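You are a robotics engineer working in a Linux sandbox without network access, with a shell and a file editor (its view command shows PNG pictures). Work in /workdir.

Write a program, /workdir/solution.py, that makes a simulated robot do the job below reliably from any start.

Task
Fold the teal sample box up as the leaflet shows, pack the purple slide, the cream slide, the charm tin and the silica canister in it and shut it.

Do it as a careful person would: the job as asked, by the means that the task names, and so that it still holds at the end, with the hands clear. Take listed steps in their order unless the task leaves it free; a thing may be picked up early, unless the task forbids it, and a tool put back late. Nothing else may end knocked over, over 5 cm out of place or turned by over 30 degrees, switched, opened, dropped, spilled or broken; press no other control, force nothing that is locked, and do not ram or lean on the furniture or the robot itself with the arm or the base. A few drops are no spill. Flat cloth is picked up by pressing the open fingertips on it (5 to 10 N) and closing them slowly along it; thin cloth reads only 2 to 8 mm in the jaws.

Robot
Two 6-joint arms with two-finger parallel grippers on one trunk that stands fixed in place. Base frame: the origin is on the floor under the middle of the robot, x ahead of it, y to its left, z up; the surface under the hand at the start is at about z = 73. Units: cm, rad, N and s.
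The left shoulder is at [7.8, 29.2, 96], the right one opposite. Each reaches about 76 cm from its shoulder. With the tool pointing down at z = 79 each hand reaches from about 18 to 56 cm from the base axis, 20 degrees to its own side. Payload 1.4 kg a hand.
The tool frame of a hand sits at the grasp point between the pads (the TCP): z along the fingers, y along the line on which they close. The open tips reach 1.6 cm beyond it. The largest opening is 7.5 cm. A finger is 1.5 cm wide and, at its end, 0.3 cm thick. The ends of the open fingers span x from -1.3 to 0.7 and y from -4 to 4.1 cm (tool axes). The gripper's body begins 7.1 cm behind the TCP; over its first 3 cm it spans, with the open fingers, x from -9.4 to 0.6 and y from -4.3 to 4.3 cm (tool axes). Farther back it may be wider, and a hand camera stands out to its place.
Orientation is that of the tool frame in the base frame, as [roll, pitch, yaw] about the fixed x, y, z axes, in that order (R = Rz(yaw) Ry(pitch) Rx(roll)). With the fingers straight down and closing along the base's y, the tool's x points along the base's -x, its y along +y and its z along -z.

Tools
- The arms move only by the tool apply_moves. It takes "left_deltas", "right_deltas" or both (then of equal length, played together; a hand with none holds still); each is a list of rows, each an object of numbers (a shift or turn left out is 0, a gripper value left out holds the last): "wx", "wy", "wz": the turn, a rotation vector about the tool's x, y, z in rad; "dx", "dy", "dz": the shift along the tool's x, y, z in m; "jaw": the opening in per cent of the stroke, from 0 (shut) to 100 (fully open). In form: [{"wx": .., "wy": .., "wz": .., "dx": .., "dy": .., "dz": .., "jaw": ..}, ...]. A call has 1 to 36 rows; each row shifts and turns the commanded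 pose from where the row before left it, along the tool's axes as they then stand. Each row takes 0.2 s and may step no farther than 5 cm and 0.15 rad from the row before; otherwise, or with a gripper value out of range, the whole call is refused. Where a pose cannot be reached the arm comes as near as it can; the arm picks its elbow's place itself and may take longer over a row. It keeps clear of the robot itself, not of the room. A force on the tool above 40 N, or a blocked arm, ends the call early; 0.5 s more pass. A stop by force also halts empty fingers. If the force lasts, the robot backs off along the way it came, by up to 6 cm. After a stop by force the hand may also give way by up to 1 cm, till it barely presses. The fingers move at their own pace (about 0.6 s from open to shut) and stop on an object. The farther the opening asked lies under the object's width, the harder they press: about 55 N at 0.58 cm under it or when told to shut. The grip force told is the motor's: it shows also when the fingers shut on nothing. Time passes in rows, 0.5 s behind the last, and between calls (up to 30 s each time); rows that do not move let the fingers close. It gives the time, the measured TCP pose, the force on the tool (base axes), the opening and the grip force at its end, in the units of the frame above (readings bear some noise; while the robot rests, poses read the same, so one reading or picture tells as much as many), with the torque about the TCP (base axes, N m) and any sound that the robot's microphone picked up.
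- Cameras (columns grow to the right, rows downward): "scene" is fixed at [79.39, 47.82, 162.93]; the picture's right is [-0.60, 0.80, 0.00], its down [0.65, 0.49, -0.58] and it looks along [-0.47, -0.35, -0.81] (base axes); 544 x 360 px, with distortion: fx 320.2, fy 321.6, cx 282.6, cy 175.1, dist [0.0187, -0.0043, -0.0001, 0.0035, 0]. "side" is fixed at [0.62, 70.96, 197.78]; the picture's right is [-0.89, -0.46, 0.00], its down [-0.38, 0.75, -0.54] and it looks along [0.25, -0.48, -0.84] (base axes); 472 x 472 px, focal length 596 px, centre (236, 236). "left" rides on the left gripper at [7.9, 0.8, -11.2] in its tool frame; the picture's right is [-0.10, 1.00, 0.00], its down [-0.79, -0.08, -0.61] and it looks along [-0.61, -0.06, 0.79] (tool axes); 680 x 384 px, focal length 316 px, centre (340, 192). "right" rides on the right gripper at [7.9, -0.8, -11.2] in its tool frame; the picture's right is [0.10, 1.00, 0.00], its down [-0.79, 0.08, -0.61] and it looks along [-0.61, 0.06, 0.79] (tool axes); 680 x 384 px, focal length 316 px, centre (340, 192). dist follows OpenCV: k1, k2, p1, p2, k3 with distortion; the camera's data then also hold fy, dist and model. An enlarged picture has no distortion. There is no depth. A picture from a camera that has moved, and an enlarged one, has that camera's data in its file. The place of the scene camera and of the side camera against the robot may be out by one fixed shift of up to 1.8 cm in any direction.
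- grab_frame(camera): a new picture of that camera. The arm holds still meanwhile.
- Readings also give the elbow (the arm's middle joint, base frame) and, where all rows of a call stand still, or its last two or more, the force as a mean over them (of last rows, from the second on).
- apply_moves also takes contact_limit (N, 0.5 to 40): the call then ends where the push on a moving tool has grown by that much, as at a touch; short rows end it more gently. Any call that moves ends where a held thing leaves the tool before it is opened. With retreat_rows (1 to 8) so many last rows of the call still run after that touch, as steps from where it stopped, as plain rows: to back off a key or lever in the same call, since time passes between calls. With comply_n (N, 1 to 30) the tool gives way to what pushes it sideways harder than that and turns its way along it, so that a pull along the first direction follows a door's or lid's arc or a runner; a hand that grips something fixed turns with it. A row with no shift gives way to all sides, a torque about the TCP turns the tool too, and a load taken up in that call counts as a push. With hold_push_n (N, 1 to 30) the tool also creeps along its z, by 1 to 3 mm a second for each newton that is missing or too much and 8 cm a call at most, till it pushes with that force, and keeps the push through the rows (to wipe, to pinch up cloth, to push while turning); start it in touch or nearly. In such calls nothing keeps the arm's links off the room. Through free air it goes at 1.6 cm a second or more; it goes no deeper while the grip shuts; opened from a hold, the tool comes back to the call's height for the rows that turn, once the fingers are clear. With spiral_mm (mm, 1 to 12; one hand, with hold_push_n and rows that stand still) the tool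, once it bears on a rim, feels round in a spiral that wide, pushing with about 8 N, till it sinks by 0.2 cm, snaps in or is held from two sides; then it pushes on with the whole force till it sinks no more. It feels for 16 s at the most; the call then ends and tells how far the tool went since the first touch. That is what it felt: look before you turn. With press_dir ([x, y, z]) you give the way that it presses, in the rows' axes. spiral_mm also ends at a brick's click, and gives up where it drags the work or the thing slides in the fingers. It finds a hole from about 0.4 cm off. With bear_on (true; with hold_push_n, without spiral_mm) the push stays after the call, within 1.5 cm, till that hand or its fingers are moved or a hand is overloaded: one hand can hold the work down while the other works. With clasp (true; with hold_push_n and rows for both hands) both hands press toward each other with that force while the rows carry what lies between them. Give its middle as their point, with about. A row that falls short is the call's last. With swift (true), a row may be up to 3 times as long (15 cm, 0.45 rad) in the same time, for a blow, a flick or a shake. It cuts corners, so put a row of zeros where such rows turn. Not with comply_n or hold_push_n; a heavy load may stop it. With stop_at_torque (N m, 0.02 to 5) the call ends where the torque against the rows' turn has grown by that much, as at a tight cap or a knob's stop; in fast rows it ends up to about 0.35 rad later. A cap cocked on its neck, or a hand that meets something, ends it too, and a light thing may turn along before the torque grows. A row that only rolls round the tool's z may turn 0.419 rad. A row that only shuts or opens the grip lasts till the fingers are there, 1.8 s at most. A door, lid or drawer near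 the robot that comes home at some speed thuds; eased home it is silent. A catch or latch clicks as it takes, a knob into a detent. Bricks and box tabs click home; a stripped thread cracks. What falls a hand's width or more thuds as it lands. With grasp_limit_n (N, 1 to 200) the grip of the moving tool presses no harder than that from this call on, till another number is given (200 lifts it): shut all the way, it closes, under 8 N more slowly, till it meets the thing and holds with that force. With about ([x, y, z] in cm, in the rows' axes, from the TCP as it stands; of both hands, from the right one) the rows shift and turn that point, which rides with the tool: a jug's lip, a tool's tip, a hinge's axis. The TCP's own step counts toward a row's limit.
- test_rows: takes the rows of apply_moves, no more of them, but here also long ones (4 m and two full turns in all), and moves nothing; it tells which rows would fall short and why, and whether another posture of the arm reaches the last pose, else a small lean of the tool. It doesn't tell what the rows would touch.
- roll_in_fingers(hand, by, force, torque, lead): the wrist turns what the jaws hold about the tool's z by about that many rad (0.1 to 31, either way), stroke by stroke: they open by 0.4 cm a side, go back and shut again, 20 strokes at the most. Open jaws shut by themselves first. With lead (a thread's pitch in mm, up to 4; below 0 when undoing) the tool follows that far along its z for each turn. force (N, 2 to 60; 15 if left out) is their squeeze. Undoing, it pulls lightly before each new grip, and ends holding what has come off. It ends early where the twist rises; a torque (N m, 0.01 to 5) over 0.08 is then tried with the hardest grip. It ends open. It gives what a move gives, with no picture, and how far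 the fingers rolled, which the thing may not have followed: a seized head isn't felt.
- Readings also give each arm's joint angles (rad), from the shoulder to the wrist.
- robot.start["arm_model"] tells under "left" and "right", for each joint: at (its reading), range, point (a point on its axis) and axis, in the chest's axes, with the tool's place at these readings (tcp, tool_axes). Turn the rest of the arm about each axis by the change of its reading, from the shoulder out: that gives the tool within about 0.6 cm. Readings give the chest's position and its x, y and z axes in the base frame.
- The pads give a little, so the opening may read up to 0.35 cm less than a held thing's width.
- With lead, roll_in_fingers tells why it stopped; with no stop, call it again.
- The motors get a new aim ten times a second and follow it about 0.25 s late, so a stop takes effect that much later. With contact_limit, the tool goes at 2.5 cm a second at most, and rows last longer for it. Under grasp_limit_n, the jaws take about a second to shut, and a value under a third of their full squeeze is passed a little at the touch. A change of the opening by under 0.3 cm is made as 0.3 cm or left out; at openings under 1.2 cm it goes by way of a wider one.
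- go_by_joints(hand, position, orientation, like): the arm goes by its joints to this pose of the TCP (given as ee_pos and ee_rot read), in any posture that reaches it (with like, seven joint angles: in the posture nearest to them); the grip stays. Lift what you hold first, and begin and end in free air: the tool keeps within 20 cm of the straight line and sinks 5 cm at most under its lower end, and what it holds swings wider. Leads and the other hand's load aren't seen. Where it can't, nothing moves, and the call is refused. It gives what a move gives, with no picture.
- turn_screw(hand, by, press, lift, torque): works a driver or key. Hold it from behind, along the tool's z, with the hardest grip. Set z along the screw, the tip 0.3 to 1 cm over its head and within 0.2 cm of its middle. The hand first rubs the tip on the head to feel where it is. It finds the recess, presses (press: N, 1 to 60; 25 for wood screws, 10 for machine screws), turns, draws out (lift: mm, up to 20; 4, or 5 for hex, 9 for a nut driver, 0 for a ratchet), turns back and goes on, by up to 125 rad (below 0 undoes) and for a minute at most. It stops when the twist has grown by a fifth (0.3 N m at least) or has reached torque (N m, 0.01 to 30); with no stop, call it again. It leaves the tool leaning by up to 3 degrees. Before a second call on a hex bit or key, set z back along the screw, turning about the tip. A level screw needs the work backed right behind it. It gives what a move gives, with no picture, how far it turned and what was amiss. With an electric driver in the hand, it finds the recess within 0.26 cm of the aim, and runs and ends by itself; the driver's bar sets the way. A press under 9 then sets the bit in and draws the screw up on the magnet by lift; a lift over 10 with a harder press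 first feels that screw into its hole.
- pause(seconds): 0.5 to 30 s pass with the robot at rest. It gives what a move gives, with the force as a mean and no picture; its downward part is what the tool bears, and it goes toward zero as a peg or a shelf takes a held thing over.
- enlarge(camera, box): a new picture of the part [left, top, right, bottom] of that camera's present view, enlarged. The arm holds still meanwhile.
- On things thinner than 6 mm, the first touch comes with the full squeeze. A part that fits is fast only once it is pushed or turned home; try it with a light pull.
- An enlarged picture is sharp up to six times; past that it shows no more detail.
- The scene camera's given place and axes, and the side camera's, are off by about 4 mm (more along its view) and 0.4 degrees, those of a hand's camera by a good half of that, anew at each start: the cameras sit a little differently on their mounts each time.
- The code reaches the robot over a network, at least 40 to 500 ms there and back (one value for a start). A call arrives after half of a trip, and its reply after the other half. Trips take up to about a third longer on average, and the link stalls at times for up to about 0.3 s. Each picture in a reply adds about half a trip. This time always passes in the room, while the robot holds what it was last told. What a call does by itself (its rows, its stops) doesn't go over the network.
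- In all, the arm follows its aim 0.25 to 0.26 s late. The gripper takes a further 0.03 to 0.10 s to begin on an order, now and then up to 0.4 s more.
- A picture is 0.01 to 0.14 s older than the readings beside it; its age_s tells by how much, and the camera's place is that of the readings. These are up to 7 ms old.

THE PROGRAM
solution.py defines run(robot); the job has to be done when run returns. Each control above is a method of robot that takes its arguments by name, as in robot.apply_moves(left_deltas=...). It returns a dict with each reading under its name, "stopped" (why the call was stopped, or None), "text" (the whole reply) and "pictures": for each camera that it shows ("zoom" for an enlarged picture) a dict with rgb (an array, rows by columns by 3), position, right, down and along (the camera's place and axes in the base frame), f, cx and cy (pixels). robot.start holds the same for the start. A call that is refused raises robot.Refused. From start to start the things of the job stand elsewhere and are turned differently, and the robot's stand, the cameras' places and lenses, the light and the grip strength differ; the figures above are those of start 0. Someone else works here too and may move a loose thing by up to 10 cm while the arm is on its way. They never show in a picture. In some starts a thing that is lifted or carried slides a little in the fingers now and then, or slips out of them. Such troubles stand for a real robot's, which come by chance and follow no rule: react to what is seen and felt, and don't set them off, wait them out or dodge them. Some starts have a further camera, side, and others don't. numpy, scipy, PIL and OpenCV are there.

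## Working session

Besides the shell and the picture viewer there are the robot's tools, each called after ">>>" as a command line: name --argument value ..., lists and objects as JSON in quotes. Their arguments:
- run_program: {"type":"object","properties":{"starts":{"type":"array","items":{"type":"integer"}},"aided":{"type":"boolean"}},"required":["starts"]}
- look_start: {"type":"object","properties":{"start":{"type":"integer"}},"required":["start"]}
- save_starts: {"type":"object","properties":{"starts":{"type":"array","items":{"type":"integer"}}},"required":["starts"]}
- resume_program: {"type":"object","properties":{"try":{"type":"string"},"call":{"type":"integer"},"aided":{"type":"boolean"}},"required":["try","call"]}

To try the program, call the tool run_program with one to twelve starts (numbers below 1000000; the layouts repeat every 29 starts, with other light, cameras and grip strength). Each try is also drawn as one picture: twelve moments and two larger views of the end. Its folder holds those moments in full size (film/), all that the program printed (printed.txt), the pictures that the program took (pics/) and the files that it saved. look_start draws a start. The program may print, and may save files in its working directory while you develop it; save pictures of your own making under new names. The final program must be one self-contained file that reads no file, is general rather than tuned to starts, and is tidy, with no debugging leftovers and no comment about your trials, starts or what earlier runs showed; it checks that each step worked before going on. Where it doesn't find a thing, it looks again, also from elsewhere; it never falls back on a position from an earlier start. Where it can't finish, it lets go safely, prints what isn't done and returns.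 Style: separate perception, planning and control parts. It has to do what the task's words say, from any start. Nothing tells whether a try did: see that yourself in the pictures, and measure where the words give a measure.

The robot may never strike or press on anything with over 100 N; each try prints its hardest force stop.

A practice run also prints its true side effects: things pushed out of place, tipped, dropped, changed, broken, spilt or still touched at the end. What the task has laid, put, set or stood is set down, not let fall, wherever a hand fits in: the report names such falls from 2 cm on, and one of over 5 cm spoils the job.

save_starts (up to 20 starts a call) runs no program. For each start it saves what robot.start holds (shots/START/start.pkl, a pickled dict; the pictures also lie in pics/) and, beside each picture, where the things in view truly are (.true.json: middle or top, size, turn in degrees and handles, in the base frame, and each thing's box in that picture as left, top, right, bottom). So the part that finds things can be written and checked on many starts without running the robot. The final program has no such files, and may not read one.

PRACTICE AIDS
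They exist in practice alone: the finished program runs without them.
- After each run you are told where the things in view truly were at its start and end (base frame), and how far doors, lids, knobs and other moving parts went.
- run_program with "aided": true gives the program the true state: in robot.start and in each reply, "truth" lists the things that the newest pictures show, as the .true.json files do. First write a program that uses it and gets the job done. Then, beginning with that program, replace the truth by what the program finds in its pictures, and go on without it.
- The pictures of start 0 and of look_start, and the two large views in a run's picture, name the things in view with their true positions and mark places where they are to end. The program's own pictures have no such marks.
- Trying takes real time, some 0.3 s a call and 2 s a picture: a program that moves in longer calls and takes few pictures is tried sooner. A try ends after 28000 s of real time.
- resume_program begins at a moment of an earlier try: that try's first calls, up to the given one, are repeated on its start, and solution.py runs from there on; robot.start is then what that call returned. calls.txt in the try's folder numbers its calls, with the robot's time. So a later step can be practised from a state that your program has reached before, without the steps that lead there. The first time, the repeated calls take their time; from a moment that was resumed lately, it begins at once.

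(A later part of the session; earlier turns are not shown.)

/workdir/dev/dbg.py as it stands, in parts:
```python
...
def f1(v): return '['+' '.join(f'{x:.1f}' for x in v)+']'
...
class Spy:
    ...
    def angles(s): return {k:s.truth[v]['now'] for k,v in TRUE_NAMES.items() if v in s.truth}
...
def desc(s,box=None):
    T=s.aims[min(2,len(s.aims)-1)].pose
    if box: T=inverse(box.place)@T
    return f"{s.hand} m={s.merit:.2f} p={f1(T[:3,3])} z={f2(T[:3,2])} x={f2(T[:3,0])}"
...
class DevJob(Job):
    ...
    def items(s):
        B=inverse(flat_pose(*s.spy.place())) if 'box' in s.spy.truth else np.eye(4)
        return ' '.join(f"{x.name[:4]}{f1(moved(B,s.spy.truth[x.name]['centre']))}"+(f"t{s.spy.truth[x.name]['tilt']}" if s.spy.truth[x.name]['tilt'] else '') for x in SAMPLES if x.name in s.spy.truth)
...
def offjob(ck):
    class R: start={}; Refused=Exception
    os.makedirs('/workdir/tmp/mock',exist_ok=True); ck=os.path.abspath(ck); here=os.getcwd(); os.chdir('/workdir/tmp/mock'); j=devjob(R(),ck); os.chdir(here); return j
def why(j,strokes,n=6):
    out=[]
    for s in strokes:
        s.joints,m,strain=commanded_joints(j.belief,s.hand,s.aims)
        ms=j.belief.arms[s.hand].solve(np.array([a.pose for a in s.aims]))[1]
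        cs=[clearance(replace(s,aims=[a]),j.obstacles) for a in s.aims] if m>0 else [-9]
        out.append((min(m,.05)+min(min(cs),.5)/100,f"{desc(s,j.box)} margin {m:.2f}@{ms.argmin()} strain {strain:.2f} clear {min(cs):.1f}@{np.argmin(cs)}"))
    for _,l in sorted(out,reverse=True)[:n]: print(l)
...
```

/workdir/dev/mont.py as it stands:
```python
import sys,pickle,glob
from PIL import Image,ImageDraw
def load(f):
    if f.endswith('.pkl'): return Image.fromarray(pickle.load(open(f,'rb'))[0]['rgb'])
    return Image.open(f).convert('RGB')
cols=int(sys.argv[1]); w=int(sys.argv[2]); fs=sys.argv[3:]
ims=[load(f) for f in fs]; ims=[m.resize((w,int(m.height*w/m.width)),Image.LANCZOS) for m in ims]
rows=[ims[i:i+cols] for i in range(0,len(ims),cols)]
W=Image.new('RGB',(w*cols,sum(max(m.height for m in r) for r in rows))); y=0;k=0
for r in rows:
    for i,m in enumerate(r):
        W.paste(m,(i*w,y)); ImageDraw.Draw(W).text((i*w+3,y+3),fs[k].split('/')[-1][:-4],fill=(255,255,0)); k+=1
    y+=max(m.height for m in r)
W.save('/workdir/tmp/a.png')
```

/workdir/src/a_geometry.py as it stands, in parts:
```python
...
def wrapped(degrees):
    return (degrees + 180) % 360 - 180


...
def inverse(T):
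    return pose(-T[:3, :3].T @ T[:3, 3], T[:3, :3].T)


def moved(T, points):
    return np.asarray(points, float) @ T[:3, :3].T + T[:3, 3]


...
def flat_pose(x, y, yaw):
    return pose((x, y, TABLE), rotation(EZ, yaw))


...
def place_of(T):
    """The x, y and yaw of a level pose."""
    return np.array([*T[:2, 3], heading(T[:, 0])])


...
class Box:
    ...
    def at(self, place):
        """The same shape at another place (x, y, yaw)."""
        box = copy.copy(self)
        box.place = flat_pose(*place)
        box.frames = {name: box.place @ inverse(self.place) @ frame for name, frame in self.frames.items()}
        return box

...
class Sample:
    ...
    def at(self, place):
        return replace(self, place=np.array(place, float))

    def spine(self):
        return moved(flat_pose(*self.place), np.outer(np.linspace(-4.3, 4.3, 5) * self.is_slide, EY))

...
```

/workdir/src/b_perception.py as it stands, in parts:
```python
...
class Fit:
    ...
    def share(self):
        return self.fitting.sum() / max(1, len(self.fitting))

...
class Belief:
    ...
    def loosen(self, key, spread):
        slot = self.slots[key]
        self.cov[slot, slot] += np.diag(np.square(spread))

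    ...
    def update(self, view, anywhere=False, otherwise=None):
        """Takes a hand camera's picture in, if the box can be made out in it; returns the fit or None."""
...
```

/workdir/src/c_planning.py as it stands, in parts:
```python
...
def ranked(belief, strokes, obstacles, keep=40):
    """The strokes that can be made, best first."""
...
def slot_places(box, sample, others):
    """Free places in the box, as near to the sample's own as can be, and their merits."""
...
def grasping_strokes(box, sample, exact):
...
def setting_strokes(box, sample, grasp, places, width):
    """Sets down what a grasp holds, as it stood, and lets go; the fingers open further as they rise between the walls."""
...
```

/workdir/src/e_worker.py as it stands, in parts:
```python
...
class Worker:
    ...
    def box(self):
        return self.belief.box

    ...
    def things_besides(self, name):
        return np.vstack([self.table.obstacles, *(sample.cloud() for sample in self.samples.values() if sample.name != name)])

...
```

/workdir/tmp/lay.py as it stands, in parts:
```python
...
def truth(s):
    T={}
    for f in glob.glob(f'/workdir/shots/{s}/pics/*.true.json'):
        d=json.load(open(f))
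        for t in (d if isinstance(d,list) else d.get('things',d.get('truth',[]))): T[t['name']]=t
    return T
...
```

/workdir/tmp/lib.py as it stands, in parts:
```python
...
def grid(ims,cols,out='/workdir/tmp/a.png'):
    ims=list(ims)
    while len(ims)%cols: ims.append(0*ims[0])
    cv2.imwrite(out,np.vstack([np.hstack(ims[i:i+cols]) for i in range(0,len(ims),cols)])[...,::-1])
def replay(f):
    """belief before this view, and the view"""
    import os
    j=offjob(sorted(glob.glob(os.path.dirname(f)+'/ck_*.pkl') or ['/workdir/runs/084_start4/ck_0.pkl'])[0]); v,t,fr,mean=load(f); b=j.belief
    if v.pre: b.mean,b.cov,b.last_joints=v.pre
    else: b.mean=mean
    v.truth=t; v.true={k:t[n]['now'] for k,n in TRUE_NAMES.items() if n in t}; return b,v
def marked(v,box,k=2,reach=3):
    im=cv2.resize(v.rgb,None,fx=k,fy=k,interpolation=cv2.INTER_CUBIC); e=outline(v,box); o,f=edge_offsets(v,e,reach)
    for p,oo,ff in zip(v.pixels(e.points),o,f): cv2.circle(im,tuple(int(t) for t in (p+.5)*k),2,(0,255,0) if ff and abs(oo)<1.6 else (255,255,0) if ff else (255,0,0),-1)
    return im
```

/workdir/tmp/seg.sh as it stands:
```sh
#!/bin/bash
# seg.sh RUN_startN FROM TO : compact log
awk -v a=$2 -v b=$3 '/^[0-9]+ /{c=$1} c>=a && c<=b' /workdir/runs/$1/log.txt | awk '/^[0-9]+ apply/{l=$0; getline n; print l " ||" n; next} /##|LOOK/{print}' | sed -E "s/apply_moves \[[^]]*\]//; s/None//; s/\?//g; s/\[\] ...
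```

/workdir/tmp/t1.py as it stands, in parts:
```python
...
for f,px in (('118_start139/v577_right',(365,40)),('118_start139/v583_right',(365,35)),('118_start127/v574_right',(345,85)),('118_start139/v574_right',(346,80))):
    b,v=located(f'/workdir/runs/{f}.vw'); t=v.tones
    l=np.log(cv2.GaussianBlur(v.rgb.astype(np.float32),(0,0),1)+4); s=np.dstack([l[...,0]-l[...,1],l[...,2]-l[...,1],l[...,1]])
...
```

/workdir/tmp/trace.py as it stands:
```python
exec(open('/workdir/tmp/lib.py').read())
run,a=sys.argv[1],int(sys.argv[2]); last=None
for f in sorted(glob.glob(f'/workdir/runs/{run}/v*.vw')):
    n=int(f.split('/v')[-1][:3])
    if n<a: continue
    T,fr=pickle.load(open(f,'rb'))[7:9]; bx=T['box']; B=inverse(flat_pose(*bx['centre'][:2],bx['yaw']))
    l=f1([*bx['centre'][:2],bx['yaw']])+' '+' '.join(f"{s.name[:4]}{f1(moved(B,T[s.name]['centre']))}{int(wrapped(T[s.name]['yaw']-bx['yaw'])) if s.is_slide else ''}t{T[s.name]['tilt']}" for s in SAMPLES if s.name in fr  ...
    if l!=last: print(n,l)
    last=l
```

```bash
cd /workdir; W=200 tmp/seg.sh 124_start152 545 562; python dev/mont.py 2 680 runs/124_start152/v557*.jpg runs/124_start152/v562*.jpg; grep -h "BEGIN right" runs/11[5-8]*/log.txt runs/124*/log.txt | grep "p=\[-\?[678]\.[0-9] -[123]\.[0-9] 1\." | cut -d' ' -f5- | sort | awk '{print $2,$3,$5,$6,$7,$8,$9,$10,$1}' | cut -c1-80 | awk '{k=$3$4$5$6$7$8; c[k]++} END{for(k in c) print c[k],k}' | sort -rn | head -20
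```

```text
545 [47.7 6.7 178.0]  w+=93 w-=96 || l gap 0.1 0d F[1.2 -0.3 0.5] w7.49 | r gap 0.3 1d F[-1.8 0.8 0.9] w7.46
546 LOOK right -1.00 n0 err[-1.4 0.7 1.5] 
546 SIGHT charm tin [67.3 -29.0 -0.0] [68.0 -30.0 74.1 -22.0 0.0]
546 CARRY charm tin [67.3 -29.0 -0.0] True
548 [47.7 6.7 178.0]  w+=93 w-=96 || l gap 0.2 0d F[0.7 0.0 0.4] w7.49 | r gap 1.0 1d F[0.4 -0.2 1.2] w7.46
549 [47.7 6.7 178.0]  w+=93 w-=96 || l gap 0.2 0d F[0.8 0.1 0.3] w7.49 | r gap 0.4 0d F[2.4 -0.3 0.8] w7.46
550 LOOK right -1.00 n0 err[-1.4 0.7 1.5] 
550 SIGHT charm tin [67.2 -28.7 -0.0] [68.0 -30.0 74.1 -22.0 0.0]
550 GRASP right m=-0.95 p=[66.3 -28.5 74.7] z=[0.57 -0.15 -0.81] x=[-0.78 0.21 -0.59]
551 [47.7 6.7 178.0]  w+=93 w-=96 || l gap 0.2 0d F[0.6 -0.2 0.8] w7.49 | r gap 0.4 0d F[-2.7 -0.4 2.6] w7.46
552 [47.7 6.7 178.0]  w+=93 w-=96 || l gap 0.2 0d F[0.9 -0.0 0.1] w7.49 | r gap 0.5 1d F[-1.7 0.0 2.4] w3.37
553 [47.7 6.7 178.0]  w+=93 w-=96 || l gap 0.2 0d F[0.1 0.2 0.1] w7.49 | r gap 1.7 2d F[-6.5 -0.1 -0.1] w3.37
553 HELD True 3.37
553 BEGIN right m=-0.91 p=[7.2 -1.3 1.7] z=[0.29 -0.51 -0.81] x=[-0.40 0.70 -0.59]
554 [47.7 6.7 178.0]  w+=93 w-=96 || l gap 0.2 0d F[0.9 -0.6 0.6] w7.49 | r gap 1.1 1d F[0.2 -0.5 0.2] w3.37
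555 [47.7 6.7 178.0]  w+=93 w-=96 || l gap 0.2 0d F[0.8 -0.3 0.1] w7.49 | r gap 1.0 1d F[-0.9 -1.1 0.1] w3.37
556 [47.7 6.7 178.0]  w+=93 w-=96 || l gap 0.2 0d F[0.5 -0.1 0.2] w7.49 | r gap 0.2 0d F[0.1 -0.1 -0.3] w3.37
557 LOOK right 0.86 n77 err[-1.4 0.7 1.5] 
558 [46.7 6.6 -180.0]  w+=93 w-=96 || l gap 0.2 0d F[0.5 0.2 0.0] w7.49 | r gap 0.6 0d F[1.0 0.2 -0.5] w5.78
559 [46.7 6.6 -180.0]  w+=93 w-=96 || l gap 0.2 0d F[0.9 -0.2 0.3] w7.49 | r gap 0.4 1d F[1.6 0.3 0.3] w7.46
561 [46.7 6.6 -180.0]  w+=93 w-=96 || l gap 0.6 1d F[-3.5 1.4 0.1] w7.49 | r gap 0.4 1d F[0.9 0.2 0.2] w7.46
562 LOOK left 0.89 n122 err[-1.5 0.6 1.0] 
562 SIGHT charm tin [37.8 9.4 0.0] [39.3 8.9 74.4 114.0 0.0]
562 STEP packing the silica canister
9 z=[0.000.00-1.00]x=[0.87-0.500.00]
3 z=[0.000.00-1.00]x=[0.97-0.260.00]
2 z=[-0.34-0.00-0.94]x=[0.940.00-0.34]
1 z=[0.29-0.51-0.81]x=[-0.400.70-0.59]
1 z=[0.000.00-1.00]x=[1.00-0.000.00]
1 z=[0.000.00-1.00]x=[-1.000.000.00]
1 z=[0.000.00-1.00]x=[-0.87-0.500.00]
1 z=[0.000.00-1.00]x=[-0.71-0.710.00]
1 z=[-0.170.00-0.98]x=[0.98-0.00-0.17]
1 z=[-0.17-0.04-0.98]x=[-0.95-0.250.17]
```

View /workdir/tmp/a.png

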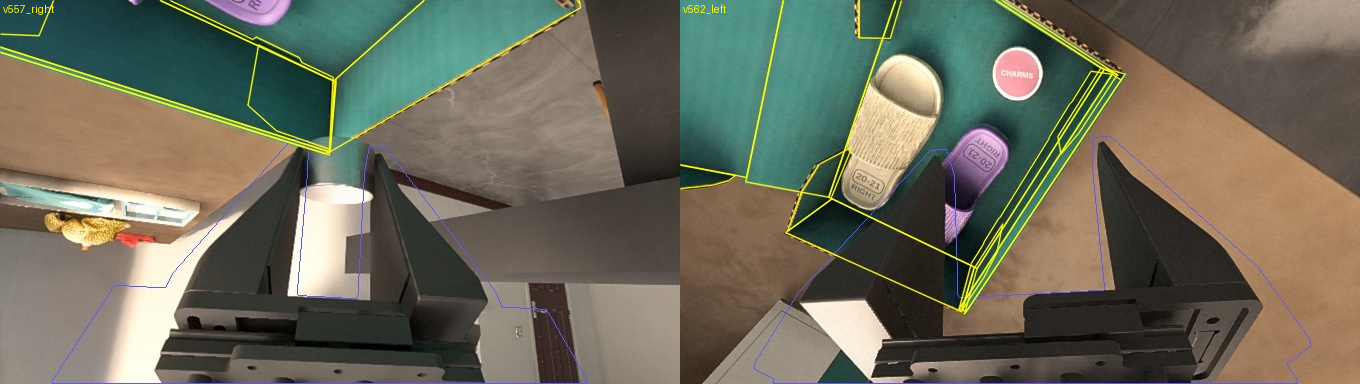

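```bash
cd /workdir; cat > tmp/t6.py <<'E'
exec(open('/workdir/tmp/lib.py').read())
j=offjob('/workdir/runs/124_start210/ck_6.pkl'); B=inverse(j.box.place)
print(f1(place_of(j.box.place)),{k:round(v) for k,v in j.box.angles.items()},f1(moved(B,j.samples['purple slide'].spine()[[0,-1]]).ravel()))
s=j.samples.pop('cream slide').at((44.8,45.4,91.7)); pl=slot_places(j.box,s,j.things_besides(s.name)); print([(round(m,2),f1(place_of(B@flat_pose(*p)))) for m,p in pl])
G=ranked(j.belief,grasping_strokes(j.box,s,True),j.obstacles,24); print(len(G))
for g in G[:8]: 
    print(desc(g)); why(j,list(setting_strokes(j.box,s,g,pl,4.1)),2)
E
python tmp/t6.py; W=200 tmp/seg.sh 124_start210 498 505 | grep LOOK; grep -n "^50[0-9] test\|^52[0-9] test" runs/124_start210/log.txt | cut -c1-250
```

```text
[46.0 8.4 -178.8] {'front': 85, 'top': 82, 'inner': 96, 'back': 29, 'lid': 1, 'flap': 54, 'side+': 91, 'front ear+': 90, 'back ear+': 94, 'wing+': 96, 'side-': 90, 'front ear-': 90, 'back ear-': 96, 'wing-': 98} [2.5 -1.9 0.0 -6.1 -1.5 0.0]
[(np.float64(-0.2), '[-2.3 4.0 90.0]'), (np.float64(-0.2), '[-2.3 4.0 -90.0]'), (np.float64(-0.74), '[-1.3 4.0 90.0]'), (np.float64(-0.74), '[-1.3 4.0 -90.0]'), (np.float64(-1.16), '[-0.3 4.0 90.0]'), (np.float64(-1.16), '[-0.3 4.0 -90.0]'), (np.float64(-1.72), '[0.7 4.0 90.0]'), (np.float64(-1.72), '[0.7 4.0 -90.0]')]
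24
left m=0.00 p=[45.5 45.4 74.7] z=[0.00 0.00 -1.00] x=[-1.00 -0.03 0.00]
left m=-1.72 p=[-0.1 4.0 1.7] z=[0.00 0.00 -1.00] x=[1.00 -0.00 0.00] margin 0.04@0 strain 1.00 clear 0.5@3
left m=-1.72 p=[1.4 4.0 1.7] z=[0.00 0.00 -1.00] x=[-1.00 0.00 0.00] margin -1.00@0 strain 1.00 clear -9.0@0
left m=-0.10 p=[43.0 45.3 74.7] z=[0.00 0.00 -1.00] x=[-1.00 -0.03 0.00]
left m=-1.72 p=[2.5 4.0 1.7] z=[0.00 0.00 -1.00] x=[1.00 -0.00 0.00] margin 0.30@0 strain 1.00 clear 0.9@3
left m=-1.16 p=[1.5 4.0 1.7] z=[0.00 0.00 -1.00] x=[1.00 -0.00 0.00] margin 0.20@0 strain 1.00 clear 0.8@4
left m=-0.25 p=[45.4 45.4 74.8] z=[0.17 0.01 -0.98] x=[-0.98 -0.03 -0.17]
left m=-1.72 p=[0.1 4.0 1.8] z=[-0.17 0.00 -0.98] x=[0.98 -0.00 -0.17] margin 0.46@0 strain 1.00 clear 0.9@4
left m=-1.16 p=[-0.9 4.0 1.8] z=[-0.17 0.00 -0.98] x=[0.98 -0.00 -0.17] margin 0.36@0 strain 1.00 clear 0.6@3
left m=-0.25 p=[45.7 45.4 74.8] z=[-0.17 -0.01 -0.98] x=[-0.98 -0.03 0.17]
left m=-1.72 p=[1.6 4.0 1.8] z=[-0.17 0.00 -0.98] x=[-0.98 0.00 0.17] margin -1.00@0 strain 1.00 clear -9.0@0
left m=-1.72 p=[-0.2 4.0 1.8] z=[0.17 -0.00 -0.98] x=[0.98 -0.00 0.17] margin -1.00@0 strain 1.00 clear -9.0@0
left m=-0.35 p=[43.1 45.3 74.8] z=[-0.17 -0.01 -0.98] x=[-0.98 -0.03 0.17]
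left m=-1.72 p=[2.4 4.0 1.8] z=[0.17 -0.00 -0.98] x=[0.98 -0.00 0.17] margin -1.00@0 strain 1.00 clear -9.0@0
left m=-1.72 p=[-1.0 4.0 1.8] z=[-0.17 0.00 -0.98] x=[-0.98 0.00 0.17] margin -1.00@0 strain 1.00 clear -9.0@0
left m=-0.35 p=[42.8 45.3 74.8] z=[0.17 0.01 -0.98] x=[-0.98 -0.03 -0.17]
left m=-1.72 p=[2.7 4.0 1.8] z=[-0.17 0.00 -0.98] x=[0.98 -0.00 -0.17] margin 0.65@0 strain 1.00 clear 1.1@3
left m=-1.16 p=[1.7 4.0 1.8] z=[-0.17 0.00 -0.98] x=[0.98 -0.00 -0.17] margin 0.61@0 strain 1.00 clear 0.9@4
left m=-0.50 p=[45.3 45.4 74.8] z=[0.34 0.01 -0.94] x=[-0.94 -0.03 -0.34]
left m=-1.72 p=[0.2 4.0 1.8] z=[-0.34 0.00 -0.94] x=[0.94 -0.00 -0.34] margin 0.85@0 strain 1.00 clear 0.9@4
left m=-1.16 p=[-0.8 4.0 1.8] z=[-0.34 0.00 -0.94] x=[0.94 -0.00 -0.34] margin 0.80@0 strain 1.00 clear 0.8@4
left m=-0.60 p=[42.7 45.3 74.8] z=[0.34 0.01 -0.94] x=[-0.94 -0.03 -0.34]
left m=-1.72 p=[2.8 4.0 1.8] z=[-0.34 0.00 -0.94] x=[0.94 -0.00 -0.34] margin 0.90@0 strain 1.00 clear 1.0@3
left m=-1.16 p=[1.8 4.0 1.8] z=[-0.34 0.00 -0.94] x=[0.94 -0.00 -0.34] margin 0.88@0 strain 1.00 clear 1.2@3
498 LOOK left 0.68 n71 err[-1.5 -0.1 2.2] front85/90
501 LOOK left 1.00 n36 err[-2.0 1.5 1.4] front85/90
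505 LOOK left 1.00 n33 err[-1.9 1.5 1.3] front85/90
1039:502 test []
1046:506 test []
1052:509 test []
1074:520 test []
```

```bash
cd /workdir; cat > tmp/t7.py <<'E'
exec(open('/workdir/tmp/lib.py').read())
ims=[]
for f in ('124_start210/v486_left','124_start210/v498_left','124_start152/v521_left','118_start127/v588_left'):
    for loose in (0,1):
        b,v=replay(f'/workdir/runs/{f}.vw'); bx=v.truth['box']; tp=np.array([*bx['centre'][:2],bx['yaw']]); e0=b['place']-tp; e0[2]=wrapped(e0[2])
        if loose: b.loosen('place',(1,1,3))
        fit=b.update(v); e=b['place']-tp; e[2]=wrapped(e[2])
        print(f,loose,f1(e0),'->',f1(e),fit and (round(fit.share(),2),fit.fitting.sum()),{k:round(b.box.angles[k]) for k in('front','top','inner','side+','side-')})
        ims.append(marked(v,b.box,1))
grid(ims,2)
E
python tmp/t7.py; python tmp/trace.py 124_start210 470;  W=200 tmp/seg.sh 124_start210 455 500 | grep LOOK
```

```text
124_start210/v486_left 0 [-1.7 0.2 2.7] -> [-1.6 0.3 2.4] (np.float64(0.71), np.int64(77)) {'front': 88, 'top': 82, 'inner': 96, 'side+': 91, 'side-': 91}
124_start210/v486_left 1 [-1.7 0.2 2.7] -> [-1.4 0.7 1.4] (np.float64(0.96), np.int64(91)) {'front': 90, 'top': 82, 'inner': 96, 'side+': 91, 'side-': 91}
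124_start210/v498_left 0 [-1.5 -0.1 2.3] -> [-1.5 -0.1 2.2] (np.float64(0.68), np.int64(71)) {'front': 85, 'top': 82, 'inner': 96, 'side+': 91, 'side-': 90}
124_start210/v498_left 1 [-1.5 -0.1 2.3] -> [-1.4 0.5 1.2] (np.float64(0.89), np.int64(88)) {'front': 87, 'top': 82, 'inner': 96, 'side+': 91, 'side-': 91}
124_start152/v521_left 0 [-1.5 0.1 1.9] -> [-1.4 0.2 1.7] (np.float64(0.75), np.int64(82)) {'front': 88, 'top': 82, 'inner': 96, 'side+': 90, 'side-': 91}
124_start152/v521_left 1 [-1.5 0.1 1.9] -> [-1.3 0.7 1.0] (np.float64(0.96), np.int64(93)) {'front': 90, 'top': 82, 'inner': 96, 'side+': 90, 'side-': 91}
118_start127/v588_left 0 [0.9 -0.4 -0.5] -> [0.9 -0.4 -0.5] None {'front': 89, 'top': 82, 'inner': 95, 'side+': 90, 'side-': 90}
118_start127/v588_left 1 [0.9 -0.4 -0.5] -> [-0.4 -0.5 -1.2] (np.float64(0.75), np.int64(70)) {'front': 88, 'top': 82, 'inner': 95, 'side+': 90, 'side-': 90}
473 [47.2 7.3 -180.0] 
482 [47.2 7.3 -180.0] purp[-3.2 -2.2 11.0]89t3
486 [47.5 8.0 179.0] purp[-3.3 -2.1 2.5]91t0
494 [47.5 8.1 179.0] purp[-1.3 -1.8 11.2]90t1
498 [47.5 8.5 179.0] purp[-1.7 -1.2 2.5]87t0
457 LOOK right 0.97 n150 err[-1.3 0.9 1.1] 
469 LOOK right 0.92 n203 err[-1.3 1.0 1.6] 
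473 LOOK left -1.00 n0 err[-1.3 1.0 1.6] 
477 LOOK left -1.00 n0 err[-1.3 1.0 1.6] 
482 LOOK left 0.87 n123 err[-1.4 0.9 1.7] 
486 LOOK left 0.71 n77 err[-1.6 0.3 2.4] 
489 LOOK left 0.99 n84 err[-1.6 0.4 2.3] 
494 LOOK left 0.83 n86 err[-1.5 0.3 2.3] 
498 LOOK left 0.68 n71 err[-1.5 -0.1 2.2] front85/90
```

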